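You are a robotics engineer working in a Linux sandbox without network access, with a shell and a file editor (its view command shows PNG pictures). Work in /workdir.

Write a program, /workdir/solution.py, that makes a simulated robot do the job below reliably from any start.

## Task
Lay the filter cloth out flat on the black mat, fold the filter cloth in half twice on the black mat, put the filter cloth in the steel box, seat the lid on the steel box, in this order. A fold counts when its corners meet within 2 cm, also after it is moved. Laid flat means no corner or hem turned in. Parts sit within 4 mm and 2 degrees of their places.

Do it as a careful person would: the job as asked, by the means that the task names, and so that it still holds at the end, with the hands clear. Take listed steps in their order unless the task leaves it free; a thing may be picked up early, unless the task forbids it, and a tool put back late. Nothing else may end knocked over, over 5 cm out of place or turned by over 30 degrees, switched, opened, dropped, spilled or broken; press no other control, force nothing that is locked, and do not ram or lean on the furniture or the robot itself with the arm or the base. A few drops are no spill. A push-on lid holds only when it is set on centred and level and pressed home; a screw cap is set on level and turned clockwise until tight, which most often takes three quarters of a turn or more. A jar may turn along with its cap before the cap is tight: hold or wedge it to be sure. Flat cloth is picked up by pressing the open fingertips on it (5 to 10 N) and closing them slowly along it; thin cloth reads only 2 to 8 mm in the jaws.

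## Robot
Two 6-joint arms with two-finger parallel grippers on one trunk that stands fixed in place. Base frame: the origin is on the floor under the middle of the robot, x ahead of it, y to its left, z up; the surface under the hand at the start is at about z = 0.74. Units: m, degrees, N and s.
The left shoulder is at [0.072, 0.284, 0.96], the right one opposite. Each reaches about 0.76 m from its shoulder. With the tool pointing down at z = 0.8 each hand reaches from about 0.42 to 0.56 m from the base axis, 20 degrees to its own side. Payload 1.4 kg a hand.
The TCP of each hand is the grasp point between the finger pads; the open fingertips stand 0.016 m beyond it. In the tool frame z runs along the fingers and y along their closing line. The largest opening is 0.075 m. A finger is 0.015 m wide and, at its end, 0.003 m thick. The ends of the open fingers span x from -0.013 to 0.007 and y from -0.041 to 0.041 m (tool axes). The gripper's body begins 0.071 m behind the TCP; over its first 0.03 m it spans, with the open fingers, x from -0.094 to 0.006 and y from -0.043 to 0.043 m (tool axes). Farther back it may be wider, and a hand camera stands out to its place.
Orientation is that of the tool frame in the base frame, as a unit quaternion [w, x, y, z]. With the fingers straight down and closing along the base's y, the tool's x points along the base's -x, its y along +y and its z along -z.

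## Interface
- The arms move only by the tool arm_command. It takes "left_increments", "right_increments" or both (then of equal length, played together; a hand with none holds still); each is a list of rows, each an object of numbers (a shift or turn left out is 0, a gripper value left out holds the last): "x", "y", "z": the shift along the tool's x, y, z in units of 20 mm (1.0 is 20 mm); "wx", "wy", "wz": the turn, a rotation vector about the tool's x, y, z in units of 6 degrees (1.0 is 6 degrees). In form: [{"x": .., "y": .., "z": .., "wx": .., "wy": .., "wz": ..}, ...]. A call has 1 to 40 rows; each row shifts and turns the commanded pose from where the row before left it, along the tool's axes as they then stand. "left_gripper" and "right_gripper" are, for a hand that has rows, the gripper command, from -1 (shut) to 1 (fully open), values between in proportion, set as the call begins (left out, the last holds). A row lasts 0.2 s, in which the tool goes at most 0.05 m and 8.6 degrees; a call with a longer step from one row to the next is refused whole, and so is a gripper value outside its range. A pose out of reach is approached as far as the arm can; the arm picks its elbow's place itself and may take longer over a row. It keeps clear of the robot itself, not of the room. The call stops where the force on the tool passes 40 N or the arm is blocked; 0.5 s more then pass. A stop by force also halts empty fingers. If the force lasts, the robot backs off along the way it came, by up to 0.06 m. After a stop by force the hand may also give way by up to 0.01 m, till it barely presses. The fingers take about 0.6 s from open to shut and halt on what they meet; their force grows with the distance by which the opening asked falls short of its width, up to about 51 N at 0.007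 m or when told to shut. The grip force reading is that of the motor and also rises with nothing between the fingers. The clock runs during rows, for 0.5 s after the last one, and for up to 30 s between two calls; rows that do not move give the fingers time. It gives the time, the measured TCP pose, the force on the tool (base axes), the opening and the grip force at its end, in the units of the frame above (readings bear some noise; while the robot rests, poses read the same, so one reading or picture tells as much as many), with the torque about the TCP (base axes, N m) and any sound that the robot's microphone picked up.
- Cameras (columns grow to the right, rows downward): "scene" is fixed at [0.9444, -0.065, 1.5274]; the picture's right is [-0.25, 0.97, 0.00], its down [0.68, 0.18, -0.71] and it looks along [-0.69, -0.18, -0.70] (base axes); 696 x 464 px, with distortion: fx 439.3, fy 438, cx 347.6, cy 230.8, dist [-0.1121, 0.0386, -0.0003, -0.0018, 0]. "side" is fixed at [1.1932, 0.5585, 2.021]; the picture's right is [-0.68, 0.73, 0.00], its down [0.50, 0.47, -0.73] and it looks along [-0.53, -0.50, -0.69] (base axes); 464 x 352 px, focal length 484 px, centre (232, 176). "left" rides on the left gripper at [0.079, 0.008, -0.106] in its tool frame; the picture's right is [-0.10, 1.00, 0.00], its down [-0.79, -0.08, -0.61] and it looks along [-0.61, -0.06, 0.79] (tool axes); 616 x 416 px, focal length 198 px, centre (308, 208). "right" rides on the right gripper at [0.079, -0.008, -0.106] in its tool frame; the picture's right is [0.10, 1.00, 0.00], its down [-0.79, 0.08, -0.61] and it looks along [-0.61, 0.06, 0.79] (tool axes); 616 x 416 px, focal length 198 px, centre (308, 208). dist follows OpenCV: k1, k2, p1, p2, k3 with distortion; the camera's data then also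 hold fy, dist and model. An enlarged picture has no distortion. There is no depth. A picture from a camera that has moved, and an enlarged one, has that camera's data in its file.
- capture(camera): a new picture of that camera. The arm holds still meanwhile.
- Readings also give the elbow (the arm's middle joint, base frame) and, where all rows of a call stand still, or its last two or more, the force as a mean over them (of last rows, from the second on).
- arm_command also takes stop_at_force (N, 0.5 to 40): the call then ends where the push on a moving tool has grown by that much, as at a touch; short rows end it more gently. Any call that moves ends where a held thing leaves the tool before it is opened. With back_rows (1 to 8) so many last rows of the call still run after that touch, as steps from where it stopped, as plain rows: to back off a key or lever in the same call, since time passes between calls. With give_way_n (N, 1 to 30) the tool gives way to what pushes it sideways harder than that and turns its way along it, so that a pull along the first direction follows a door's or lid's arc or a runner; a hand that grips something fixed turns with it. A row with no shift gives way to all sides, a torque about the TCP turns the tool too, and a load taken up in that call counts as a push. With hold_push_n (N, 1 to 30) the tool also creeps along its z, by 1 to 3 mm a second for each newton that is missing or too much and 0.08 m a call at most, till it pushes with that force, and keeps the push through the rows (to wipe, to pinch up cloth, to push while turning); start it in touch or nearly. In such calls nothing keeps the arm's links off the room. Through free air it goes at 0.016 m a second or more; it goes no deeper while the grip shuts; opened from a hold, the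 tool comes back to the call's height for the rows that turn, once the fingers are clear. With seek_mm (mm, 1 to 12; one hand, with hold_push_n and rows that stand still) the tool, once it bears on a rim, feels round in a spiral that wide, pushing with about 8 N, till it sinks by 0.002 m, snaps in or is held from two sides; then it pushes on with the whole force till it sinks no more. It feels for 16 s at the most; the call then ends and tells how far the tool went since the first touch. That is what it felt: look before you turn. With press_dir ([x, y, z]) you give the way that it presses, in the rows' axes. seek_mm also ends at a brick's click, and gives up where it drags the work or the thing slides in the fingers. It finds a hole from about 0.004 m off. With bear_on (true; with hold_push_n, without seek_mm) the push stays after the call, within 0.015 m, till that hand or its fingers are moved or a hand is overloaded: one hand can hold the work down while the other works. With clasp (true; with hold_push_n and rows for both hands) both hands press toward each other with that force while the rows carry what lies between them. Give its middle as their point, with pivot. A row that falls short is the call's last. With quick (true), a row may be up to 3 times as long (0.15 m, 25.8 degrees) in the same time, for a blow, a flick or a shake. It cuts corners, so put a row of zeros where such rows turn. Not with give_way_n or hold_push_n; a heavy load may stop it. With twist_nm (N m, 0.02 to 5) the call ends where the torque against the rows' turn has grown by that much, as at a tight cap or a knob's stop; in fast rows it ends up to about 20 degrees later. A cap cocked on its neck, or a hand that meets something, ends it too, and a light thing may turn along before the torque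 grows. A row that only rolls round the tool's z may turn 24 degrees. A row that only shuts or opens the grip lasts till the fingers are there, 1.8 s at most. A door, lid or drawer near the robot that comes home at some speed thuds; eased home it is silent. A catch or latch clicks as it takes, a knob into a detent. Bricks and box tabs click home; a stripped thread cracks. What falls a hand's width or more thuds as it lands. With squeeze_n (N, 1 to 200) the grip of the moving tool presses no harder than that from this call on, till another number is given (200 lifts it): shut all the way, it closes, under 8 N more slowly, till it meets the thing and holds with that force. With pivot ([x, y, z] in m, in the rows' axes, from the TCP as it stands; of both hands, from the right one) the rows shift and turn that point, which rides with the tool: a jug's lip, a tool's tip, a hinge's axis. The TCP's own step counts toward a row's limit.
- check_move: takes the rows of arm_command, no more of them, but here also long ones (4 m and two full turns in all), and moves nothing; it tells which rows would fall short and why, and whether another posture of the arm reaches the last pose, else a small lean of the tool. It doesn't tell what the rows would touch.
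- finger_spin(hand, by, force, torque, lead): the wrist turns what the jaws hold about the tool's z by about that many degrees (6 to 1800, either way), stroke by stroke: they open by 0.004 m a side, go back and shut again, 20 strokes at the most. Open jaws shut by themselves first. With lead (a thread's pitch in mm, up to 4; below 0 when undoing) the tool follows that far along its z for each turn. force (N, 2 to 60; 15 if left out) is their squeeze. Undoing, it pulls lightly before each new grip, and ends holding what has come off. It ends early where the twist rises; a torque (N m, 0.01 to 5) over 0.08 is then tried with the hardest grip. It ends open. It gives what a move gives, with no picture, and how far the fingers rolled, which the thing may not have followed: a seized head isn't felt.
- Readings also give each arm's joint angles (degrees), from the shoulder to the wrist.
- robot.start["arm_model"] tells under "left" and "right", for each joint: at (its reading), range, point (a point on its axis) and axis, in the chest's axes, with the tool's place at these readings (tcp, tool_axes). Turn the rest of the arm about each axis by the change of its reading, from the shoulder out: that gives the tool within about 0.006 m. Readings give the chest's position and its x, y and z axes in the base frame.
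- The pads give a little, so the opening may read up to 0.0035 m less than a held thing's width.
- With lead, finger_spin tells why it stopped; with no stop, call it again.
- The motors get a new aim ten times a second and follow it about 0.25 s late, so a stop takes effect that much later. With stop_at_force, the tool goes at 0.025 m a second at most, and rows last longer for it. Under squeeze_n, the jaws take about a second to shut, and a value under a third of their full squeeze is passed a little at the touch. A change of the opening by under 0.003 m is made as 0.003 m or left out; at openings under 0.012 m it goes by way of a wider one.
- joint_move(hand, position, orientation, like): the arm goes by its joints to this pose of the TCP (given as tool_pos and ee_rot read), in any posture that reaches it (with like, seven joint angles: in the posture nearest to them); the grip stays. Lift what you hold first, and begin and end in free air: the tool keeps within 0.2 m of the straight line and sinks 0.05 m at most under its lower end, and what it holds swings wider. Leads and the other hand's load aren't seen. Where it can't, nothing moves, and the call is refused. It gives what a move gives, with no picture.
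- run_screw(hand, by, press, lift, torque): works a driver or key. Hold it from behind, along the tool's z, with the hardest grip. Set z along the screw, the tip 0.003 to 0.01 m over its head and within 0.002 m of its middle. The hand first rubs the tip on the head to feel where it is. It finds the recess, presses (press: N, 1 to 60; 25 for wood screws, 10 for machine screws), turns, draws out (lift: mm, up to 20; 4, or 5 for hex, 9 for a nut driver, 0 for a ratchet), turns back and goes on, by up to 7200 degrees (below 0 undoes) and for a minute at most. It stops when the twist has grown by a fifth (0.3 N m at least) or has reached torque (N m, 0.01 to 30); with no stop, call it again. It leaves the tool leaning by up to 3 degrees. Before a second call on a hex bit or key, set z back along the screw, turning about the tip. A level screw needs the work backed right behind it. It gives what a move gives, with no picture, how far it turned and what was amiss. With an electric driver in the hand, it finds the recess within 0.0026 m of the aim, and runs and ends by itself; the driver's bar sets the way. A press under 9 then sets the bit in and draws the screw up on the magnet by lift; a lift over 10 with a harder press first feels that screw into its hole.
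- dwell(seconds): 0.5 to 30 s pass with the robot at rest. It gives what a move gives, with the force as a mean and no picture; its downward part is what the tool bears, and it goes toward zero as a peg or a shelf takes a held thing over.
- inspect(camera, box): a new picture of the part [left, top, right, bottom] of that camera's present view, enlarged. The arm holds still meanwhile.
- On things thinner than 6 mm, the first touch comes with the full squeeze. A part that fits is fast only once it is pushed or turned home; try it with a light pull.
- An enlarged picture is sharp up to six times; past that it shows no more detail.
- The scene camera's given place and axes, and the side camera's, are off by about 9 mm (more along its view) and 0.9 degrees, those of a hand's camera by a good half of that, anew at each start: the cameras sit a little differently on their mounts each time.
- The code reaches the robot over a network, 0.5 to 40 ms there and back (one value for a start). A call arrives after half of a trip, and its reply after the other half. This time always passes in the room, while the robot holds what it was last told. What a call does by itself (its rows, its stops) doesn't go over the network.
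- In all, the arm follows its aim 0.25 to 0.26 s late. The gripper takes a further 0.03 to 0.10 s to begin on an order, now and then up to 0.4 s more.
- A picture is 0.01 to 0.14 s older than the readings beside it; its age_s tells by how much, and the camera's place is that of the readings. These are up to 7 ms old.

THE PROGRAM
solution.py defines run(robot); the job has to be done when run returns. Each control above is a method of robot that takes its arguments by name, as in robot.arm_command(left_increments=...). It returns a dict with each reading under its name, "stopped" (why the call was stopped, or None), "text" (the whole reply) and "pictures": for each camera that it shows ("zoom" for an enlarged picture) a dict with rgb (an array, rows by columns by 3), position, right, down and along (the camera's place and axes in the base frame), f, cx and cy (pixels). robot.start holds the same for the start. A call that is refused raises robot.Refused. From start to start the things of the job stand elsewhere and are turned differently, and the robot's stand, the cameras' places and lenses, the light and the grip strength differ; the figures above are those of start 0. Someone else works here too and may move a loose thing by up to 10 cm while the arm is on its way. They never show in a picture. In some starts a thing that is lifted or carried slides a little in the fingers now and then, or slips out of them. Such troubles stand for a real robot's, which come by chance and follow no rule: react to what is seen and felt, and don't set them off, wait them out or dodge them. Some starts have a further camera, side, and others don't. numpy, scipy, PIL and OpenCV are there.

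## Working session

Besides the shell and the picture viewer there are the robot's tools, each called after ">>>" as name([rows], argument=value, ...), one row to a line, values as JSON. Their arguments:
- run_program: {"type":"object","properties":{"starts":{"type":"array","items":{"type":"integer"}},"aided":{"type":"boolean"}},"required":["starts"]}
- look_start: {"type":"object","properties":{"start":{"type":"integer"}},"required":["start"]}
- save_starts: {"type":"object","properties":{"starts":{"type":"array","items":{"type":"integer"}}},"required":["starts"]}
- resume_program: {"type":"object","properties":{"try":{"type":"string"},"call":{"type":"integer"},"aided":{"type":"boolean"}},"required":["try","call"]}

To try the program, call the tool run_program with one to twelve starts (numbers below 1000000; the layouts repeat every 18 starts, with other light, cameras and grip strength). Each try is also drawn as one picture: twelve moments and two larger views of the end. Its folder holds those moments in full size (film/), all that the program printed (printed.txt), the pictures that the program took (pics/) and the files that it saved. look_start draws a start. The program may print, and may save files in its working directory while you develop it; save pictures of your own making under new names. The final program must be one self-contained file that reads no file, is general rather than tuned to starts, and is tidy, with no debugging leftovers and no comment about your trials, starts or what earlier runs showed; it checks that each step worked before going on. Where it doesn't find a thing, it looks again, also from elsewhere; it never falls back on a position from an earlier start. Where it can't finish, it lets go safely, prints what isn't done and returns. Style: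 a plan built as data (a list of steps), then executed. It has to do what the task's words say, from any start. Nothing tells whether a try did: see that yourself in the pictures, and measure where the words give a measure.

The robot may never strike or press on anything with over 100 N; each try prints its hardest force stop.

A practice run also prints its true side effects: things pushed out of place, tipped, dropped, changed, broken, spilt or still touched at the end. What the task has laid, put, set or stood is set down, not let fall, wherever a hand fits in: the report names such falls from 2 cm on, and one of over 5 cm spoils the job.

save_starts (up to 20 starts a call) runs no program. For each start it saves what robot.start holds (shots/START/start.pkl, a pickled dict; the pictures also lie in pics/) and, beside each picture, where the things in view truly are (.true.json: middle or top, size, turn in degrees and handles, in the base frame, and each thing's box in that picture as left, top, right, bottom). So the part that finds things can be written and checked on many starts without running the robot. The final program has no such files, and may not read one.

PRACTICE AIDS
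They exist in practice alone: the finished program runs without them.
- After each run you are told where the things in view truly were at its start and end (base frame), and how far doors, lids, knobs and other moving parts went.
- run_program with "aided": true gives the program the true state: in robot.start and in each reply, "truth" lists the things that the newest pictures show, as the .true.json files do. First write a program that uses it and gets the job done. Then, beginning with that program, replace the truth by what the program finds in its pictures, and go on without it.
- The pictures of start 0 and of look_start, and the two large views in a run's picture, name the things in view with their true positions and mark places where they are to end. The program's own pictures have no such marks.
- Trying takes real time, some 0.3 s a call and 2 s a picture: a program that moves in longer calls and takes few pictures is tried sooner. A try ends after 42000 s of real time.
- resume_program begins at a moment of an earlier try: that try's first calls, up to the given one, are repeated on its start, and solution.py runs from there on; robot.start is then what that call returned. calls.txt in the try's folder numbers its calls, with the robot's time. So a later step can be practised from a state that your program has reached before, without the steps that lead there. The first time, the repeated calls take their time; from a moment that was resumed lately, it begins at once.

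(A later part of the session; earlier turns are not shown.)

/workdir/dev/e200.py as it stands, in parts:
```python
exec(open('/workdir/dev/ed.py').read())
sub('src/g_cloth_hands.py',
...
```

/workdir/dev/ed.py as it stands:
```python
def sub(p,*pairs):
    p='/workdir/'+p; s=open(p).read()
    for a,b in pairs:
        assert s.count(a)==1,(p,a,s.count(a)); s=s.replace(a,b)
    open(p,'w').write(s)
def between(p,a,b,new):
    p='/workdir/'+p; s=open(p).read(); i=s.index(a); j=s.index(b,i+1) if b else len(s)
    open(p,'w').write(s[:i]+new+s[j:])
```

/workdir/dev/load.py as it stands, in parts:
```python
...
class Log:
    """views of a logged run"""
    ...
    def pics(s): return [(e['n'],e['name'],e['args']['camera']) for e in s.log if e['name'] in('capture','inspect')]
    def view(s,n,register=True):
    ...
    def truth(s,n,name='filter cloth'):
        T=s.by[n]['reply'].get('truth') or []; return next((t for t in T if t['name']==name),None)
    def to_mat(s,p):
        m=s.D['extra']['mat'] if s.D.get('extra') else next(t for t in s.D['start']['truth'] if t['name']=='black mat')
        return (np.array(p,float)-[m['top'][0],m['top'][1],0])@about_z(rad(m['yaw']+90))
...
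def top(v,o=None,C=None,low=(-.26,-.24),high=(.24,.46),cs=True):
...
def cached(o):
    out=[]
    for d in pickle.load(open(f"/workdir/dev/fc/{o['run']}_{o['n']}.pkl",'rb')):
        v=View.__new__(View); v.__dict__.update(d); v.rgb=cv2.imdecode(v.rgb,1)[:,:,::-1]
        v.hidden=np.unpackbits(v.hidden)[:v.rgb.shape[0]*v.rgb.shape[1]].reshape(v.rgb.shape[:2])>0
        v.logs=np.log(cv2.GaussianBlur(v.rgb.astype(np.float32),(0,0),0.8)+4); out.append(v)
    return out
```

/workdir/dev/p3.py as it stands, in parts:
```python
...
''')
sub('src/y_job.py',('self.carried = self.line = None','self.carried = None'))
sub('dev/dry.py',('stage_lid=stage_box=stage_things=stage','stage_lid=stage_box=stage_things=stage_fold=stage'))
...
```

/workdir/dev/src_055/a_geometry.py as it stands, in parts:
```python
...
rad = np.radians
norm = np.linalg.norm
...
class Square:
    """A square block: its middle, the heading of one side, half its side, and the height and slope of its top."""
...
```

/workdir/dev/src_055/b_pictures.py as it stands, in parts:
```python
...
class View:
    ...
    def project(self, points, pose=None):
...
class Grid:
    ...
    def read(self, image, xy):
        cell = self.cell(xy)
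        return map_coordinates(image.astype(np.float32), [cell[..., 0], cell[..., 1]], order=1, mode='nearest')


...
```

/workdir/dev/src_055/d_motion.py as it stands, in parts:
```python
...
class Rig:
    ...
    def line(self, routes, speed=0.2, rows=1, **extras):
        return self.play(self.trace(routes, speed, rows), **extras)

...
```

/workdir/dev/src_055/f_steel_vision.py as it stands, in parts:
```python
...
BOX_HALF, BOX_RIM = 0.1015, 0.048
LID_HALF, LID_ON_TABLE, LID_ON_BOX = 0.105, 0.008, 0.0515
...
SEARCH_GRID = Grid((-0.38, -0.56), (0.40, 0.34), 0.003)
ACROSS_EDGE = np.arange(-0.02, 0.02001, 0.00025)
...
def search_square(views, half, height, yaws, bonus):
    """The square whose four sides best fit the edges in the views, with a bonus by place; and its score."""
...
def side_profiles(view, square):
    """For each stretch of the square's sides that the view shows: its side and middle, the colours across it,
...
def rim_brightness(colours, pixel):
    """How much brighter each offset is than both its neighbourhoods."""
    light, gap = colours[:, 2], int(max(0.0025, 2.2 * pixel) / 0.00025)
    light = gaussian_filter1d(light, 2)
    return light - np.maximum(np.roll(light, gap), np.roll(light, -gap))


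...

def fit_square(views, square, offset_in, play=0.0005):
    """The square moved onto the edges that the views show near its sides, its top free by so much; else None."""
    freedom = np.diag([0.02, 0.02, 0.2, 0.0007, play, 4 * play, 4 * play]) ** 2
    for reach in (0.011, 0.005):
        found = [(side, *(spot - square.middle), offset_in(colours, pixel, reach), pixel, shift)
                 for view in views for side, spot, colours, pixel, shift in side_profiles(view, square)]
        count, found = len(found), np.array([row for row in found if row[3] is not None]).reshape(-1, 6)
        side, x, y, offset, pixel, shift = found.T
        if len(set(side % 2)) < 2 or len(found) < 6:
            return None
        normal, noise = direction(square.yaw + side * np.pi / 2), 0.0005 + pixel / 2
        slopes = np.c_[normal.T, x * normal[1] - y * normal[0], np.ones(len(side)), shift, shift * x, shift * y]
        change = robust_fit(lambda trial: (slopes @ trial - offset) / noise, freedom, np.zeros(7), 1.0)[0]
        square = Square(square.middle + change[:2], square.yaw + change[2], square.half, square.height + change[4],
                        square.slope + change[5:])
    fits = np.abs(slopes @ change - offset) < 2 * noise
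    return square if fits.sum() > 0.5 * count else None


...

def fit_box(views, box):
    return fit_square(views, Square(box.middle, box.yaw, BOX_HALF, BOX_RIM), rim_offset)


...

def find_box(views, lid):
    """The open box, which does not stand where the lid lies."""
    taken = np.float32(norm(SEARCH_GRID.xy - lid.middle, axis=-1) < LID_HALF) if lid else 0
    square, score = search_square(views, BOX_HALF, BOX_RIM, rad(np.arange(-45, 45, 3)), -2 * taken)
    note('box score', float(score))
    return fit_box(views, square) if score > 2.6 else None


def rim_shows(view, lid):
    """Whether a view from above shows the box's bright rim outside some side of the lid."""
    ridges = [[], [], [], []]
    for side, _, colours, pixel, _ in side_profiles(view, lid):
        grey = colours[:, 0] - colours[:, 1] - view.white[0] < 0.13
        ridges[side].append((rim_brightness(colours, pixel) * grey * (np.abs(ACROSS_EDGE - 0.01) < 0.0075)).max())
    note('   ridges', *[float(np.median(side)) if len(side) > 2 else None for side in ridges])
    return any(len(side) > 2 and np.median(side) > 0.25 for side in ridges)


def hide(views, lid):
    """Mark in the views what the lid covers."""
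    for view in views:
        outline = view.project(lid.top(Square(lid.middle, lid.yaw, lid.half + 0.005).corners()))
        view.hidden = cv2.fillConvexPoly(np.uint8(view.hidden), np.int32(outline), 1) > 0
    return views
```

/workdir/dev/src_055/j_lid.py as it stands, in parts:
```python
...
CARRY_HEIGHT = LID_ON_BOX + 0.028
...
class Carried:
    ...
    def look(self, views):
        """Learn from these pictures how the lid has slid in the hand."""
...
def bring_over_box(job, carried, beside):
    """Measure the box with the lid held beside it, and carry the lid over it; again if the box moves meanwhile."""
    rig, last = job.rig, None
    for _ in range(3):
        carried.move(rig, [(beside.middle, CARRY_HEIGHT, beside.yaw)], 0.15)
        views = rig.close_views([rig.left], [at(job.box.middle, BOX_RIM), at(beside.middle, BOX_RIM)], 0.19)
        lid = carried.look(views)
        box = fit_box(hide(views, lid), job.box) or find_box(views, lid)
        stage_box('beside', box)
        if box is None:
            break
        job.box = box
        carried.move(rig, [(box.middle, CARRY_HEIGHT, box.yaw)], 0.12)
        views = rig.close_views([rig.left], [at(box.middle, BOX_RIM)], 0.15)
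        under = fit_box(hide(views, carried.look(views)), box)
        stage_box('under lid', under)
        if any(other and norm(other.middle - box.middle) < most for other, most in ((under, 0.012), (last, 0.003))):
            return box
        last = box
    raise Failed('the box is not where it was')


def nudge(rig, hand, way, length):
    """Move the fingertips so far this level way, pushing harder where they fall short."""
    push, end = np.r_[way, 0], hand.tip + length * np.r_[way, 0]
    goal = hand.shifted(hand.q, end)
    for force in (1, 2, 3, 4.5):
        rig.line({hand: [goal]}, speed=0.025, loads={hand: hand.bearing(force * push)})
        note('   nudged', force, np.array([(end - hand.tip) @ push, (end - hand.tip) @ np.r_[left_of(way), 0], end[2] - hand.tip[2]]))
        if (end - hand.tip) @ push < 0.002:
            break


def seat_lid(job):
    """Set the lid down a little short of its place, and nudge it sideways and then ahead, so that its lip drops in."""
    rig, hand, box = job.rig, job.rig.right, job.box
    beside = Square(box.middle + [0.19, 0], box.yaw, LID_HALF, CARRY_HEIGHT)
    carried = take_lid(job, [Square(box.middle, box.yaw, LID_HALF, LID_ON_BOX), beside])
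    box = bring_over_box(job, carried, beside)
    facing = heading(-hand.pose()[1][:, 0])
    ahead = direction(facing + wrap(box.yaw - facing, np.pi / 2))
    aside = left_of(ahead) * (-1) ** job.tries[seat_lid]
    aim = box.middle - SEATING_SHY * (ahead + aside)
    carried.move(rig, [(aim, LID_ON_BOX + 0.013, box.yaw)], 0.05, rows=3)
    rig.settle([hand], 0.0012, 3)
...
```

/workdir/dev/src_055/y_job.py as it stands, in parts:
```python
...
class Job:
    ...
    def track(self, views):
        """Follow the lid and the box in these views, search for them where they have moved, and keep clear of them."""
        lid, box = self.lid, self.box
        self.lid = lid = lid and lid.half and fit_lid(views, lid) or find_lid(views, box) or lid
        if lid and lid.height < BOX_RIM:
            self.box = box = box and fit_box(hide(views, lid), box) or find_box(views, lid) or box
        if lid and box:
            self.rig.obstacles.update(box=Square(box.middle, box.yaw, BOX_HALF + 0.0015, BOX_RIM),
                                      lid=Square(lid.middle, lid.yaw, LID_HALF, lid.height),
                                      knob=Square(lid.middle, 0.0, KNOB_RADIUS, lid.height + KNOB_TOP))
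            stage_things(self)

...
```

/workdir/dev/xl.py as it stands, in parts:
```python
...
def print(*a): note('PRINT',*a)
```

View /workdir/dev/t.png

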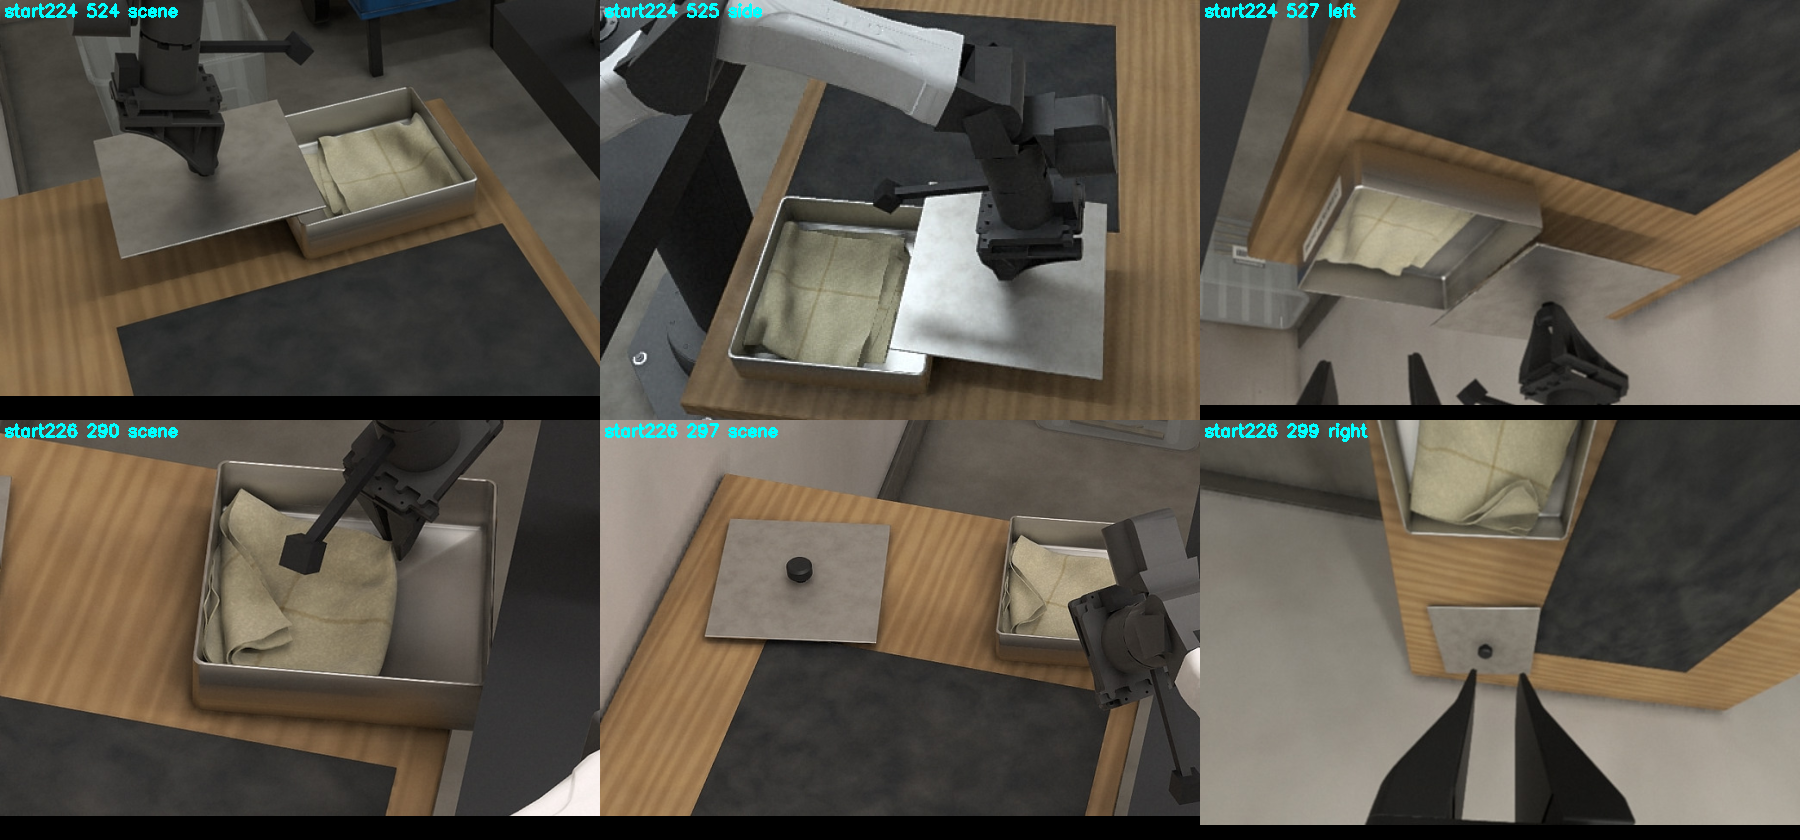

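```bash
cd /workdir && python3 - <<'E'
exec(open('/workdir/dev/load.py').read())
L=Log('055_start226')
for n in range(260,302):
    if n in L.by:
        B=L.truth(n,'steel box'); e=L.by[n]
        print(n,e['name'],e['reply'].get('time_s'),None if B is None else (L.to_mat(B['centre'])*1e3).round(),e['reply'].get('right_wrist_force'))
E
cat > dev/an174.py <<'E'
# cache of 'beside' and 'steel look' views for box fitting
exec(open('/workdir/dev/load.py').read())
import re,os
from multiprocessing import Pool
def note(*a): pass
def one(run):
    out=[]; N=open(f'/workdir/runs/{run}/notes.txt').read().split('\n'); L=None
    for l in N:
        if '  beside ' in l:
            L=L or Log(run); n=int(l[1:].split()[0]); ns=[m for m,nm,c in L.pics() if n-3<=m<=n and nm=='inspect']
            V=[L.view(m) for m in ns]; B=next(t for m in range(n,0,-1) if m in L.by for t in [L.truth(m,'steel box')] if t)
            T=next(t for m in range(n,0,-1) if m in L.by for t in (L.by[m]['reply'].get('truth') or []) if 'lid' in t['name'])
            m=L.D['extra']['mat'] if L.D.get('extra') else next(t for t in L.D['start']['truth'] if t['name']=='black mat')
            box=Square(L.to_mat(B['centre'])[:2],rad(B['yaw']-m['yaw']),BOX_HALF,BOX_RIM); c=L.to_mat(T['centre'])
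            lid=Square(c[:2],rad(T['yaw']-m['yaw']),LID_HALF,CARRY_HEIGHT)
            hide(V,lid); D=[]
            for v in V:
                d={k:x for k,x in v.__dict__.items() if k not in('logs',)}; d['rgb']=cv2.imencode('.png',v.rgb[:,:,::-1])[1]; d['hidden']=np.packbits(v.hidden); D.append(d)
            pickle.dump(D,open(f'/workdir/dev/fc/{run}_{n}.pkl','wb')); out.append(dict(run=run,n=n,box=box.__dict__,lid=lid.__dict__))
    return out
if __name__=='__main__':
    with Pool(2) as p: R=sum(p.map(one,sorted(r.split('/')[-1] for r in glob.glob('/workdir/runs/05[345]*'))),[])
    pickle.dump(R,open('/workdir/dev/beside.pkl','wb')); print(len(R))
E
python3 dev/an174.py
```

```text
260 arm_command 289.5 [-100. -317.  765.] [-0.9, -0.3, 4.3]
261 arm_command 290.4 [-100. -317.  765.] [-2.6, 1.5, 3.0]
262 inspect None [-100. -317.  765.] None
263 inspect None [-100. -317.  765.] None
264 inspect None [-100. -317.  765.] None
265 inspect None [-100. -317.  765.] None
266 arm_command 296.7 [-100. -317.  765.] [-2.1, -0.1, 2.5]
267 arm_command 299.0 [-100. -317.  765.] [2.8, 3.8, -3.5]
268 arm_command 303.4 [-100. -317.  765.] [-0.9, -2.5, -4.5]
269 capture None [-100. -317.  765.] None
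270 capture None [-100. -317.  765.] None
271 inspect None [-100. -317.  765.] None
272 inspect None [-100. -317.  765.] None
273 inspect None [-100. -317.  765.] None
274 inspect None [-100. -317.  765.] None
275 arm_command 308.8 [-100. -317.  765.] [-7.0, -9.3, -0.7]
276 capture None [-100. -317.  765.] None
277 arm_command 311.0 [-100. -317.  765.] [0.7, 0.0, 2.3]
278 arm_command 312.1 [-100. -317.  765.] [1.3, 1.1, 2.6]
279 arm_command 313.2 [-100. -317.  765.] [-0.3, -0.5, 9.5]
280 arm_command 314.8 [-100. -317.  765.] [-6.1, -6.8, 0.2]
281 arm_command 316.0 [-100. -317.  765.] [-0.2, -1.1, 2.1]
282 arm_command 317.5 [-100. -317.  765.] [-5.1, -3.4, 9.3]
283 inspect None [-100. -317.  765.] None
284 arm_command 318.5 [-100. -317.  765.] [5.4, 6.7, 8.7]
285 arm_command 325.4 [-100. -317.  765.] [-8.3, -8.0, 7.0]
286 arm_command 326.5 [-100. -317.  765.] [5.1, 7.1, -2.9]
287 inspect None [-100. -317.  765.] None
288 arm_command 336.2 [-153. -334.  765.] [4.2, 0.5, -1.1]
289 arm_command 338.6 [-153. -334.  765.] [0.9, -1.1, 1.8]
290 inspect None [-153. -334.  765.] None
291 inspect None [-153. -334.  765.] None
292 arm_command 339.7 [-153. -334.  765.] [0.9, -1.8, 1.6]
293 arm_command 341.6 [-153. -334.  765.] [0.0, -2.0, -2.7]
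294 arm_command 346.4 [-153. -334.  765.] [-0.3, -0.8, -3.4]
295 capture None [-153. -334.  765.] None
296 capture None [-153. -334.  765.] None
297 inspect None [-153. -334.  765.] None
298 inspect None [-153. -334.  765.] None
299 inspect None [-153. -334.  765.] None
300 inspect None [-153. -334.  765.] None
301 inspect None [-153. -334.  765.] None
43
```

```bash
cd /workdir && cat > dev/an175.py <<'E'
exec(open('/workdir/dev/load.py').read())
from multiprocessing import Pool
SC=[]
def note(*a): SC.append(a[-1])
R=pickle.load(open('/workdir/dev/beside.pkl','rb'))
def sq(d): s=Square.__new__(Square); s.__dict__.update(d); return s
def rim_support(views,box):
    "brightness of the rim along each side"
    S=[[],[],[],[]]
    for view in views:
        for side,_,colours,pixel,_ in side_profiles(view,box):
            S[side].append(rim_brightness(colours,pixel)[np.abs(ACROSS_EDGE)<0.0015].max())
    return S
def one(r):
    V=cached(r); box=sq(r['box']); lid=sq(r['lid']); line=f"{r['run']} {r['n']} v{len(V)} "
    t=time.time(); F=[]
    for off in([0,0],[-.012,0],[.012,0],[0,-.012],[0,.012]):
        f=fit_box(V,Square(box.middle+off,box.yaw,BOX_HALF,BOX_RIM))
        if f is None: line+=' None'; continue
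        S=rim_support(V,f); a=np.clip(np.concatenate(S),0,.3); 
        line+=f" {((f.middle-box.middle)*1e3).round().astype(int).tolist()}s{a.mean():.2f}"
    t=time.time()-t
    f=find_box(V,lid); line+=f" | find {SC[-1]:.2f} {None if f is None else ((f.middle-box.middle)*1e3).round().astype(int).tolist()}"
    s,_=search_square(V,BOX_HALF,BOX_RIM,rad(np.arange(-45,45,3)),-2*np.float32(norm(SEARCH_GRID.xy - lid.middle, axis=-1) < LID_HALF)); line+=f" raw {((s.middle-box.middle)*1e3).round().astype(int).tolist()} t{t:.1f}"
    return line
with Pool(2) as p: print('\n'.join(p.map(one,R)))
E
python3 dev/an175.py
```

```text
053_start199 415 v3  [-1, -1]s0.16 [-10, -1]s0.12 [0, -1]s0.16 [0, -1]s0.16 None | find 3.25 [0, -1] raw [2, -3] t0.2
053_start199 470 v3  [0, -1]s0.17 [0, -1]s0.17 [0, -1]s0.17 [0, -1]s0.17 None | find 3.20 [0, -1] raw [2, 0] t0.2
053_start199 555 v3  [0, -1]s0.17 [-9, -1]s0.13 [0, 0]s0.17 [0, -1]s0.17 None | find 3.37 [0, -1] raw [-1, -3] t0.2
053_start200 687 v3  [0, 0]s0.14 None [0, 0]s0.15 [0, 0]s0.14 [0, 0]s0.14 | find 2.89 [0, 0] raw [3, -4] t0.2
053_start201 338 v3  [-1, -2]s0.18 [-13, -2]s0.12 None [-1, -2]s0.18 [-1, -2]s0.18 | find 3.15 [-1, -2] raw [2, -3] t0.2
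053_start202 386 v3  [-1, -2]s0.21 [-13, -2]s0.14 [-1, -2]s0.21 [-1, -2]s0.21 None | find 3.02 [-1, -2] raw [2, 0] t0.2
053_start203 295 v3  None None None None [0, -1]s0.13 | find 3.40 None raw [2, 0] t0.2
053_start205 289 v3  [1, -1]s0.21 [-9, -1]s0.17 [1, -1]s0.21 [1, -1]s0.21 [1, -1]s0.21 | find 3.53 [1, -1] raw [-1, 0] t0.3
053_start206 465 v3  [-1, -1]s0.22 [-12, -1]s0.17 None [-1, -1]s0.22 [-1, -1]s0.22 | find 3.37 [-1, -1] raw [2, 1] t0.2
053_start207 525 v3  [-1, -1]s0.18 [-13, -2]s0.15 None [-1, -1]s0.18 None | find 3.17 [-1, -1] raw [2, 0] t0.2
053_start209 380 v3  [0, -1]s0.16 None [0, -1]s0.16 [0, -1]s0.16 None | find 3.33 [0, -1] raw [2, 0] t0.2
053_start209 432 v3  [0, -1]s0.16 None [0, -1]s0.16 [0, -1]s0.16 [0, -1]s0.16 | find 3.39 [0, -1] raw [-1, 2] t0.2
053_start210 500 v3  [0, -2]s0.15 None [0, -2]s0.15 [0, -2]s0.15 None | find 3.22 [0, -1] raw [2, 0] t0.2
054_start211 259 v2  [-1, 0]s0.16 [-1, 0]s0.16 None [-1, 0]s0.16 [-1, 0]s0.16 | find 3.12 [-1, 0] raw [-1, 1] t0.1
054_start211 307 v2  [0, 0]s0.18 None [0, 0]s0.18 [0, 0]s0.18 [0, 0]s0.17 | find 3.04 [0, 0] raw [3, -1] t0.1
054_start211 315 v2  [0, 0]s0.18 [-13, -1]s0.10 [0, 0]s0.18 [0, 0]s0.17 [0, 0]s0.17 | find 3.03 [0, 0] raw [3, -1] t0.1
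054_start211 364 v2  [0, 0]s0.16 [-13, -1]s0.10 [0, 0]s0.16 [0, -2]s0.15 [0, 0]s0.15 | find 3.11 [0, 0] raw [3, -1] t0.1
054_start211 372 v2  [0, 0]s0.16 [-13, -1]s0.10 [0, 0]s0.17 [0, -3]s0.14 [0, 0]s0.15 | find 3.14 [0, 0] raw [3, -1] t0.1
054_start211 422 v2  [0, 0]s0.15 [-13, -1]s0.09 [0, 0]s0.15 [0, 0]s0.15 [0, 0]s0.15 | find 2.61 [0, 0] raw [4, -3] t0.1
054_start211 430 v2  [0, 0]s0.15 [-1, -1]s0.16 [0, 0]s0.16 [-1, -1]s0.16 [0, 0]s0.15 | find 2.81 [0, 0] raw [-2, 0] t0.1
054_start211 438 v2  [-1, 0]s0.15 [-14, -1]s0.09 [-1, 0]s0.16 [-1, -1]s0.16 [-1, 0]s0.15 | find 2.56 None raw [-2, 0] t0.1
054_start212 319 v3  [0, -2]s0.14 [0, -2]s0.14 [0, -2]s0.15 [0, -2]s0.14 [0, -2]s0.15 | find 3.36 [0, -2] raw [-1, 0] t0.2
054_start213 238 v2  [0, -2]s0.18 None None [0, -1]s0.18 None | find 2.80 [0, -2] raw [2, 0] t0.1
054_start215 242 v2  [-1, -2]s0.14 [-11, -3]s0.11 None [-1, -2]s0.14 None | find 3.04 [-1, -2] raw [-1, -6] t0.1
054_start217 362 v3  [0, -1]s0.18 None [0, -1]s0.18 [0, -1]s0.18 [0, -1]s0.18 | find 3.34 [0, -1] raw [-1, 0] t0.2
054_start219 510 v3  [0, -1]s0.17 None None [0, -1]s0.17 None | find 2.99 [0, -1] raw [2, -5] t0.1
054_start220 259 v3  [-1, 0]s0.22 [-1, 0]s0.22 None [-1, 0]s0.22 [-1, 21]s0.12 | find 3.07 [-1, 0] raw [2, -3] t0.2
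054_start221 415 v3  [-1, -2]s0.20 None None [-1, -2]s0.20 None | find 3.39 [-1, -2] raw [2, -6] t0.2
055_start223 336 v2  [0, -1]s0.16 [-10, -2]s0.14 [0, -1]s0.16 [0, -1]s0.16 None | find 3.50 [0, -1] raw [-1, 0] t0.2
055_start224 468 v3  [0, 0]s0.15 [-12, 0]s0.12 [0, 0]s0.15 [0, 0]s0.16 [0, 0]s0.15 | find 3.23 [0, 0] raw [-1, -2] t0.2
055_start224 527 v3  [0, 0]s0.17 None None [0, 0]s0.17 [0, 0]s0.17 | find 3.12 [0, 0] raw [-2, -4] t0.2
055_start224 582 v3  [0, 0]s0.17 [-12, -1]s0.14 [16, 0]s0.13 [0, 0]s0.17 [0, 0]s0.17 | find 2.76 [-1, 0] raw [-2, -2] t0.2
055_start225 344 v3  [0, 0]s0.14 [-14, -1]s0.12 None [0, 0]s0.14 [0, 0]s0.14 | find 2.90 [0, 0] raw [-2, -1] t0.2
055_start226 318 v3  None None None None None | find 2.34 None raw [0, 1] t0.1
055_start226 356 v3  None None None None None | find 2.65 None raw [0, 1] t0.1
055_start226 383 v3  [-1, -1]s0.20 [-1, -1]s0.20 None [-1, -1]s0.20 None | find 2.93 [-1, -1] raw [0, 1] t0.2
055_start226 410 v3  [-1, -1]s0.20 [-1, -1]s0.20 None [-1, -1]s0.20 None | find 3.04 [-1, -1] raw [0, 1] t0.2
055_start226 465 v3  None None None None None | find 2.62 None raw [0, 1] t0.1
055_start227 396 v3  [0, -1]s0.20 [-10, -1]s0.14 [0, -1]s0.20 [0, -1]s0.20 [0, -1]s0.20 | find 3.45 [0, -1] raw [-1, 0] t0.2
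055_start228 520 v3  [0, -1]s0.19 [-11, -1]s0.15 [0, -1]s0.19 [0, -1]s0.19 None | find 3.11 [0, -1] raw [5, -3] t0.2
055_start231 255 v3  [-1, -1]s0.11 [-9, -1]s0.10 None [-1, -1]s0.11 [-1, -1]s0.11 | find 2.90 [-1, -1] raw [-1, 0] t0.2
055_start232 236 v2  [0, -1]s0.21 [-14, -1]s0.14 [0, -1]s0.21 [0, -1]s0.21 [0, -1]s0.21 | find 3.10 [0, -1] raw [2, -3] t0.1
055_start235 327 v3  [0, -1]s0.18 None [0, -1]s0.18 [0, -1]s0.18 [0, -1]s0.18 | find 2.88 [0, -1] raw [1, 0] t0.2
```

```bash
cd /workdir && cp -r src dev/src_055b && python3 - <<'E'
exec(open('dev/ed.py').read())
sub('src/f_steel_vision.py',
('''def fit_square(views, square, offset_in, play=0.0005):
    """The square moved onto the edges that the views show near its sides, its top free by so much; else None."""''',
'''def fit_square(views, square, offset_in, play=0.0005, share=0.5):
    """The square, its top free by so much, moved onto the edges near its sides; None unless this share of them fits."""'''),
('fits.sum() > 0.5 * count','fits.sum() > share * count'),
('''def fit_box(views, box):
    return fit_square(views, Square(box.middle, box.yaw, BOX_HALF, BOX_RIM), rim_offset)
''','''def fit_box(views, middle, yaw, share=0.5):
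    return fit_square(views, Square(middle, yaw, BOX_HALF, BOX_RIM), rim_offset, share=share)


def rim_strength(views, box):
    """How brightly the views show a rim all round this box."""
    return np.mean([np.clip(rim_brightness(colours, pixel)[np.abs(ACROSS_EDGE) < 0.0015].max(), 0, 0.3)
                    for view in views for _, _, colours, pixel, _ in side_profiles(view, box)])
'''),
('''def find_box(views, lid):
    """The open box, which does not stand where the lid lies."""''','''def find_box(views, lid, last):
    """The open box, which does not stand where the lid lies, and may still stand where it last did."""'''),
('''    return fit_box(views, square) if score > 2.6 else None
''','''    guesses = ([square] if score > 2.3 else []) + ([last] if last else [])
    fits = [fit_box(hide(views, lid), guess.middle + [shift, 0], guess.yaw, 0.4)
            for guess in guesses for shift in (-0.008, 0, 0.008)]
    return max(filter(None, fits), key=lambda box: rim_strength(views, box), default=None)
'''),
('''    for view in views:
        outline = view.project(lid.top(''','''    for view in views if lid else ():
        outline = view.project(lid.top('''))
E
cat > dev/an176.py <<'E'
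exec(open('/workdir/dev/load.py').read())
from multiprocessing import Pool
SC=[]
def note(*a): SC.append(a[-1])
R=pickle.load(open(sys.argv[1],'rb'))
def sq(d): s=Square.__new__(Square); s.__dict__.update(d); return s
def one(r):
    V=cached(r); box=sq(r['box']); lid=sq(r['lid']); line=f"{r['run']} {r['n']} v{len(V)} "; rng=np.random.default_rng(r['n'])
    S=search_square(V,BOX_HALF,BOX_RIM,rad(np.arange(-45,45,3)),-2*np.float32(norm(SEARCH_GRID.xy - lid.middle, axis=-1) < LID_HALF))
    keep=globals()['search_square']; globals()['search_square']=lambda *a:S
    line+=f'score {S[1]:.2f} raw {((S[0].middle-box.middle)*1e3).round().astype(int).tolist()}'
    for off in(None,[0,0],[-.012,0],[.03,0],[0,-.04],[-.05,.02]):
        f=find_box(V,lid,None if off is None else Square(box.middle+off,box.yaw,BOX_HALF,BOX_RIM))
        line+=' None' if f is None else f" {((f.middle-box.middle)*1e3).round().astype(int).tolist()}s{rim_strength(V,f):.2f}"
    globals()['search_square']=lambda *a:(S[0],0); line+=' | no search'
    for off in([.03,0],[0,-.04],[-.05,.02],[-.025,0],[0,.022]):
        f=find_box(V,lid,Square(box.middle+off,box.yaw,BOX_HALF,BOX_RIM))
        line+=' -' if f is None else f" {((f.middle-box.middle)*1e3).round().astype(int).tolist()}s{rim_strength(V,f):.2f}"
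    globals()['search_square']=keep
    return line.replace(', ',',')
with Pool(2) as p: print('\n'.join(p.map(one,R)))
E
python3 dev/an176.py dev/beside.pkl | cut -c1-240
```

```text
053_start199 415 v3 score 3.25 raw [2,-3] [-1,-1]s0.16 [-1,-1]s0.16 [-1,-1]s0.16 [-1,-1]s0.16 [-1,-1]s0.16 [-1,-1]s0.16 | no search - - - [-10,-1]s0.12 -
053_start199 470 v3 score 3.20 raw [2,0] [0,-1]s0.17 [0,-1]s0.17 [0,-1]s0.17 [0,-1]s0.17 [0,-1]s0.17 [0,-1]s0.17 | no search - - - [-9,-1]s0.13 -
053_start199 555 v3 score 3.37 raw [-1,-3] [0,-1]s0.17 [0,-1]s0.17 [0,-1]s0.17 [0,-1]s0.17 [0,-1]s0.17 [0,-1]s0.17 | no search - - - [-9,-1]s0.13 -
053_start200 687 v3 score 2.89 raw [3,-4] [0,0]s0.14 [0,0]s0.14 [0,0]s0.14 [0,0]s0.14 [0,0]s0.14 [0,0]s0.14 | no search - - - [-21,0]s0.10 -
053_start201 338 v3 score 3.15 raw [2,-3] [-1,-2]s0.18 [-1,-2]s0.18 [-1,-2]s0.18 [-1,-2]s0.18 [-1,-2]s0.18 [-1,-2]s0.18 | no search - - - [-13,-2]s0.12 -
053_start202 386 v3 score 3.02 raw [2,0] [-1,-2]s0.21 [-1,-2]s0.21 [-1,-2]s0.21 [-1,-2]s0.21 [-1,-2]s0.21 [-1,-2]s0.21 | no search [23,-1]s0.10 - - [-13,-1]s0.15 -
053_start203 295 v3 score 3.40 raw [2,0] [-1,-1]s0.13 [-1,-1]s0.13 [-1,-1]s0.13 [-1,-1]s0.13 [-1,-1]s0.13 [-1,-1]s0.13 | no search - - - - -
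053_start205 289 v3 score 3.53 raw [-1,0] [1,-1]s0.21 [1,-1]s0.21 [1,-1]s0.21 [1,-1]s0.21 [1,-1]s0.21 [1,-1]s0.21 | no search - - - [-20,-1]s0.16 -
053_start206 465 v3 score 3.37 raw [2,1] [-1,-1]s0.22 [-1,-1]s0.22 [-1,-1]s0.22 [-1,-1]s0.22 [-1,-1]s0.22 [-1,-1]s0.22 | no search - - - [-18,-1]s0.17 -
053_start207 525 v3 score 3.17 raw [2,0] [-1,-1]s0.18 [-1,-1]s0.18 [-1,-1]s0.18 [-1,-1]s0.18 [-1,-1]s0.18 [-1,-1]s0.18 | no search - - - [-13,-2]s0.15 -
053_start209 380 v3 score 3.33 raw [2,0] [0,-1]s0.16 [0,-1]s0.16 [0,-1]s0.16 [0,-1]s0.16 [0,-1]s0.16 [0,-1]s0.16 | no search - - - [-10,-1]s0.09 -
053_start209 432 v3 score 3.39 raw [-1,2] [0,-1]s0.16 [0,-1]s0.16 [0,-1]s0.16 [0,-1]s0.16 [0,-1]s0.16 [0,-1]s0.16 | no search - - - [-10,-1]s0.11 -
053_start210 500 v3 score 3.22 raw [2,0] [0,-2]s0.15 [0,-2]s0.15 [0,-2]s0.15 [0,-2]s0.15 [0,-2]s0.15 [0,-2]s0.15 | no search - - - - -
054_start211 259 v2 score 3.12 raw [-1,1] [-1,0]s0.16 [-1,0]s0.16 [-1,0]s0.16 [-1,0]s0.16 [-1,0]s0.16 [-1,0]s0.16 | no search - - - [-18,-1]s0.08 -
054_start211 307 v2 score 3.04 raw [3,-1] [0,0]s0.18 [0,0]s0.18 [0,0]s0.18 [0,0]s0.18 [0,0]s0.18 [0,0]s0.18 | no search - - - [-18,-1]s0.08 -
054_start211 315 v2 score 3.03 raw [3,-1] [0,0]s0.18 [0,0]s0.18 [0,0]s0.18 [0,0]s0.18 [0,0]s0.18 [0,0]s0.18 | no search - - - [-18,-1]s0.08 -
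054_start211 364 v2 score 3.11 raw [3,-1] [0,0]s0.16 [0,0]s0.16 [0,0]s0.16 [0,0]s0.16 [0,0]s0.16 [0,0]s0.16 | no search - - - [-18,-1]s0.09 -
054_start211 372 v2 score 3.14 raw [3,-1] [0,0]s0.16 [0,0]s0.16 [0,0]s0.16 [0,0]s0.16 [0,0]s0.16 [0,0]s0.16 | no search - - - [-18,-1]s0.08 -
054_start211 422 v2 score 2.61 raw [4,-3] [0,0]s0.15 [0,0]s0.15 [0,0]s0.15 [0,0]s0.15 [0,0]s0.15 [0,0]s0.15 | no search - - - [-13,-1]s0.09 -
054_start211 430 v2 score 2.81 raw [-2,0] [-1,-1]s0.16 [-1,-1]s0.16 [-1,-1]s0.16 [-1,-1]s0.16 [-1,-1]s0.16 [-1,-1]s0.16 | no search - [1,-50]s0.11 - [-13,-1]s0.09 -
054_start211 438 v2 score 2.56 raw [-2,0] [-1,0]s0.15 [-1,0]s0.15 [-1,0]s0.15 [-1,0]s0.15 [-1,0]s0.15 [-1,0]s0.15 | no search - [1,-49]s0.11 - [-14,-1]s0.09 -
054_start212 319 v3 score 3.36 raw [-1,0] [0,-2]s0.15 [0,-2]s0.15 [0,-2]s0.15 [0,-2]s0.15 [0,-2]s0.15 [0,-2]s0.15 | no search - - - [-8,-2]s0.09 -
054_start213 238 v2 score 2.80 raw [2,0] [0,-2]s0.19 [0,-2]s0.19 [0,-2]s0.19 [0,-2]s0.19 [0,-2]s0.19 [0,-2]s0.19 | no search - - - [-11,-2]s0.12 -
054_start215 242 v2 score 3.04 raw [-1,-6] [-1,-2]s0.14 [-1,-2]s0.14 [-1,-2]s0.14 [-1,-2]s0.14 [-1,-2]s0.14 [-1,-2]s0.14 | no search - - - [-12,-3]s0.11 -
054_start217 362 v3 score 3.34 raw [-1,0] [0,-1]s0.18 [0,-1]s0.18 [0,-1]s0.18 [0,-1]s0.18 [0,-1]s0.18 [0,-1]s0.18 | no search - - - [-18,-1]s0.11 -
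054_start219 510 v3 score 2.99 raw [2,-5] [0,-1]s0.17 [0,-1]s0.17 [0,-1]s0.17 [0,-1]s0.17 [0,-1]s0.17 [0,-1]s0.17 | no search [30,-1]s0.11 - - [-21,-1]s0.15 -
054_start220 259 v3 score 3.07 raw [2,-3] [-1,0]s0.22 [-1,0]s0.22 [-1,0]s0.22 [-1,0]s0.22 [-1,0]s0.22 [-1,0]s0.22 | no search - - - [-15,-1]s0.14 [-1,21]s0.12
054_start221 415 v3 score 3.39 raw [2,-6] [-1,-2]s0.20 [-1,-2]s0.20 [-1,-2]s0.20 [-1,-2]s0.20 [-1,-2]s0.20 [-1,-2]s0.20 | no search [17,-2]s0.09 - - [-18,-2]s0.11 -
055_start223 336 v2 score 3.50 raw [-1,0] [0,-1]s0.16 [0,-1]s0.16 [0,-1]s0.16 [0,-1]s0.16 [0,-1]s0.16 [0,-1]s0.16 | no search - - - [-10,-2]s0.14 -
055_start224 468 v3 score 3.23 raw [-1,-2] [-1,0]s0.16 [0,0]s0.16 [0,0]s0.16 [-1,0]s0.16 [-1,0]s0.16 [-1,0]s0.16 | no search [20,-1]s0.11 - - [-12,0]s0.12 -
055_start224 527 v3 score 3.12 raw [-2,-4] [0,0]s0.17 [0,0]s0.17 [0,0]s0.17 [0,0]s0.17 [0,0]s0.17 [0,0]s0.17 | no search [20,0]s0.11 - - [-12,-1]s0.13 -
055_start224 582 v3 score 2.76 raw [-2,-2] [-1,0]s0.18 [-1,0]s0.18 [-1,0]s0.18 [-1,0]s0.18 [-1,0]s0.18 [-1,0]s0.18 | no search [21,0]s0.12 - - [-12,-1]s0.14 -
055_start225 344 v3 score 2.90 raw [-2,-1] [0,0]s0.14 [0,0]s0.14 [0,0]s0.14 [0,0]s0.14 [0,0]s0.14 [0,0]s0.14 | no search - - - [-14,-1]s0.12 -
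055_start226 318 v3 score 2.34 raw [0,1] None None None None None None | no search - - - - -
055_start226 356 v3 score 2.65 raw [0,1] None None None None None None | no search - - - - -
055_start226 383 v3 score 2.93 raw [0,1] [-1,-1]s0.20 [-1,-1]s0.20 [-1,-1]s0.20 [-1,-1]s0.20 [-1,-1]s0.20 [-1,-1]s0.20 | no search - - - - -
055_start226 410 v3 score 3.04 raw [0,1] [-1,-1]s0.20 [-1,-1]s0.20 [-1,-1]s0.20 [-1,-1]s0.20 [-1,-1]s0.20 [-1,-1]s0.20 | no search - - - - -
055_start226 465 v3 score 2.62 raw [0,1] None None None [34,1]s0.17 None None | no search [34,1]s0.17 - - - -
055_start227 396 v3 score 3.45 raw [-1,0] [0,-1]s0.20 [0,-1]s0.20 [0,-1]s0.20 [0,-1]s0.20 [0,-1]s0.20 [0,-1]s0.20 | no search [40,-1]s0.11 - - [-13,-1]s0.13 -
055_start228 520 v3 score 3.11 raw [5,-3] [0,-1]s0.19 [0,-1]s0.19 [0,-1]s0.19 [0,-1]s0.19 [0,-1]s0.19 [0,-1]s0.19 | no search - - - [-11,-1]s0.15 -
055_start231 255 v3 score 2.90 raw [-1,0] [-1,-1]s0.11 [-1,-1]s0.11 [-1,-1]s0.11 [-1,-1]s0.11 [-1,-1]s0.11 [-1,-1]s0.11 | no search - - - [-10,-1]s0.11 -
055_start232 236 v2 score 3.10 raw [2,-3] [0,-1]s0.21 [0,-1]s0.21 [0,-1]s0.21 [0,-1]s0.21 [0,-1]s0.21 [0,-1]s0.21 | no search [20,-1]s0.10 - - [-14,-1]s0.14 -
055_start235 327 v3 score 2.88 raw [1,0] [0,0]s0.18 [0,0]s0.18 [0,0]s0.18 [0,0]s0.18 [0,0]s0.18 [0,0]s0.18 | no search - - - [-12,0]s0.11 -
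```

```bash
cd /workdir && python3 - <<'E'
exec(open('dev/ed.py').read())
between('src/f_steel_vision.py','def find_box(','def rim_shows','''def find_box(views, lid, last):
    """The open box, which does not stand where the lid lies, and may still stand where it last did."""
    taken = np.float32(norm(SEARCH_GRID.xy - lid.middle, axis=-1) < LID_HALF)
    square, score = search_square(hide(views, lid), BOX_HALF, BOX_RIM, rad(np.arange(-45, 45, 3)), -2 * taken)
    note('box score', float(score))
    guesses = filter(None, (score > 2.3 and square, last))
    fits = [fit_box(views, guess.middle + [shift, 0], guess.yaw, 0.4) for guess in guesses for shift in (-0.008, 0, 0.008)]
    return max(filter(None, fits), key=lambda box: rim_strength(views, box), default=None)


''')
sub('src/f_steel_vision.py',('for view in views if lid else ():','for view in views:'))
sub('src/y_job.py',('self.box = box = box and fit_box(hide(views, lid), box) or find_box(views, lid) or box','self.box = box = find_box(views, lid, box) or box'))
sub('src/j_lid.py',('''        lid = carried.look(views)
        box = fit_box(hide(views, lid), job.box) or find_box(views, lid)
''','''        box = find_box(views, carried.look(views), job.box)
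'''),('under = fit_box(hide(views, carried.look(views)), box)','under = fit_box(hide(views, carried.look(views)), box.middle, box.yaw)'),
('beside = Square(box.middle + [0.19, 0], box.yaw, LID_HALF, CARRY_HEIGHT)','beside = Square((max(box.middle[0] + 0.19, 0.09), box.middle[1]), box.yaw, LID_HALF, CARRY_HEIGHT)'),
('for force in (1, 2, 3, 4.5):','for force in (1, 2, 3):'))
E
cat dev/ed.py; sed -n '/def find_box/,/^def hide/p' src/f_steel_vision.py; grep -n "fit_box\|find_box" src/* dev/x37.py dev/xl.py dev/xc.py dev/xs.py dev/harness.py dev/dry.py
cat > dev/an177.py <<'E'
# cache of track views
exec(open('/workdir/dev/load.py').read())
import re,os
from multiprocessing import Pool
def note(*a): pass
def one(run):
    out=[]; N=open(f'/workdir/runs/{run}/notes.txt').read().split('\n'); L=Log(run); rng=np.random.default_rng(1)
    A=[(int(l[1:].split()[0]),next(m for m in N[:i][::-1]+[''] if '####' in m or not m)) for i,l in enumerate(N) if '== area' in l]
    A=[a for a in A if 'put the' in a[1]]+[a for a in A if 'spread' in a[1]][:2]+A[:1]
    for n,tag in A:
        P=[p for p in L.pics() if n-7<=p[0]<=n]; k=max(i for i,p in enumerate(P) if p[1:]==('capture','right')); hands=[p[0] for p in P[:k+1] if p[1]=='capture'][-2:]; fx=[p[0] for p in P[k+1:] if p[1]=='inspect']
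        fx=fx[:2] if len(fx)>1 and L.by[fx[1]]['args']['camera']=='side' else fx[:1]
        V=[L.view(m) for m in fx+hands]
        try:
          B=next(t for m in range(n,0,-1) if m in L.by for t in [L.truth(m,'steel box')] if t)
          T=next(t for m in range(n,0,-1) if m in L.by for t in (L.by[m]['reply'].get('truth') or []) if 'lid' in t['name'])
        except StopIteration: continue
        m=L.D['extra']['mat'] if L.D.get('extra') else next(t for t in L.D['start']['truth'] if t['name']=='black mat')
        box=Square(L.to_mat(B['centre'])[:2],rad(B['yaw']-m['yaw']),BOX_HALF,BOX_RIM); c=L.to_mat(T['centre'])
        lid=Square(c[:2],rad(T['yaw']-m['yaw']),LID_HALF,LID_ON_TABLE)
        hide(V,lid); D=[]
        for v in V:
            d={k:x for k,x in v.__dict__.items() if k not in('logs',)}; d['rgb']=cv2.imencode('.png',v.rgb[:,:,::-1])[1]; d['hidden']=np.packbits(v.hidden); D.append(d)
        pickle.dump(D,open(f'/workdir/dev/fc/{run}_{n}.pkl','wb')); out.append(dict(run=run,n=n,box=box.__dict__,lid=lid.__dict__))
    return out
if __name__=='__main__':
    with Pool(2) as p: R=sum(p.map(one,sorted(r.split('/')[-1] for r in glob.glob('/workdir/runs/05[45]*'))),[])
    pickle.dump(R,open('/workdir/dev/track.pkl','wb')); print(len(R))
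E
python3 dev/an177.py; python3 dev/an176.py dev/track.pkl | cut -d'|' -f1 | awk '{print $1,$2,$3,$5,$7,$8,$9,$10,$11,$12,$13}' | awk '{ok=1; for(i=6;i<=11;i++) if($i !~ /^\[-?[0-2],-?[0-2]\]/) ok=0; if(!ok) print; else n++} END{print n" fine"}'
```

```text
def sub(p,*pairs):
    p='/workdir/'+p; s=open(p).read()
    for a,b in pairs:
        assert s.count(a)==1,(p,a,s.count(a)); s=s.replace(a,b)
    open(p,'w').write(s)
def between(p,a,b,new):
    p='/workdir/'+p; s=open(p).read(); i=s.index(a); j=s.index(b,i+1) if b else len(s)
    open(p,'w').write(s[:i]+new+s[j:])
def find_box(views, lid, last):
    """The open box, which does not stand where the lid lies, and may still stand where it last did."""
    taken = np.float32(norm(SEARCH_GRID.xy - lid.middle, axis=-1) < LID_HALF)
    square, score = search_square(hide(views, lid), BOX_HALF, BOX_RIM, rad(np.arange(-45, 45, 3)), -2 * taken)
    note('box score', float(score))
    guesses = filter(None, (score > 2.3 and square, last))
    fits = [fit_box(views, guess.middle + [shift, 0], guess.yaw, 0.4) for guess in guesses for shift in (-0.008, 0, 0.008)]
    return max(filter(None, fits), key=lambda box: rim_strength(views, box), default=None)


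def rim_shows(view, lid):
    """Whether a view from above shows the box's bright rim outside some side of the lid."""
    ridges = [[], [], [], []]
    for side, _, colours, pixel, _ in side_profiles(view, lid):
        grey = colours[:, 0] - colours[:, 1] - view.white[0] < 0.13
        ridges[side].append((rim_brightness(colours, pixel) * grey * (np.abs(ACROSS_EDGE - 0.01) < 0.0075)).max())
    note('   ridges', *[float(np.median(side)) if len(side) > 2 else None for side in ridges])
    return any(len(side) > 2 and np.median(side) > 0.25 for side in ridges)


def hide(views, lid):
src/f_steel_vision.py:127:def fit_box(views, middle, yaw, share=0.5):
src/f_steel_vision.py:156:def find_box(views, lid, last):
src/f_steel_vision.py:162:    fits = [fit_box(views, guess.middle + [shift, 0], guess.yaw, 0.4) for guess in guesses for shift in (-0.008, 0, 0.008)]
src/j_lid.py:176:        box = find_box(views, carried.look(views), job.box)
src/j_lid.py:183:        under = fit_box(hide(views, carried.look(views)), box.middle, box.yaw)
src/y_job.py:25:            self.box = box = find_box(views, lid, box) or box
dev/dry.py:56:def fit_box(v,b): return b
 finemultiprocessing.pool.RemoteTraceback: 
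"""
Traceback (most recent call last):
  File "/workdir/dev/an177.py", line 7, in one
    out=[]; N=open(f'/workdir/runs/{run}/notes.txt').read().split('\n'); L=Log(run); rng=np.random.default_rng(1)
                                                                           ~~~^^^^^
  File "<string>", line 7, in __init__
FileNotFoundError: [Errno 2] No such file or directory: '/workdir/runs/054_start214/log.pkl'
"""

The above exception was the direct cause of the following exception:

Traceback (most recent call last):
  File "/workdir/dev/an177.py", line 27, in <module>
    with Pool(2) as p: R=sum(p.map(one,sorted(r.split('/')[-1] for r in glob.glob('/workdir/runs/05[45]*'))),[])
                             ~~~~~^^^^^^^^^^^^^^^^^^^^^^^^^^^^^^^^^^^^^^^^^^^^^^^^^^^^^^^^^^^^^^^^^^^^^^^^^^
FileNotFoundError: [Errno 2] No such file or directory: '/workdir/runs/054_start214/log.pkl'
Traceback (most recent call last):
  File "/workdir/dev/an176.py", line 5, in <module>
    R=pickle.load(open(sys.argv[1],'rb'))
                  ~~~~^^^^^^^^^^^^^^^^^^
FileNotFoundError: [Errno 2] No such file or directory: 'dev/track.pkl'
```

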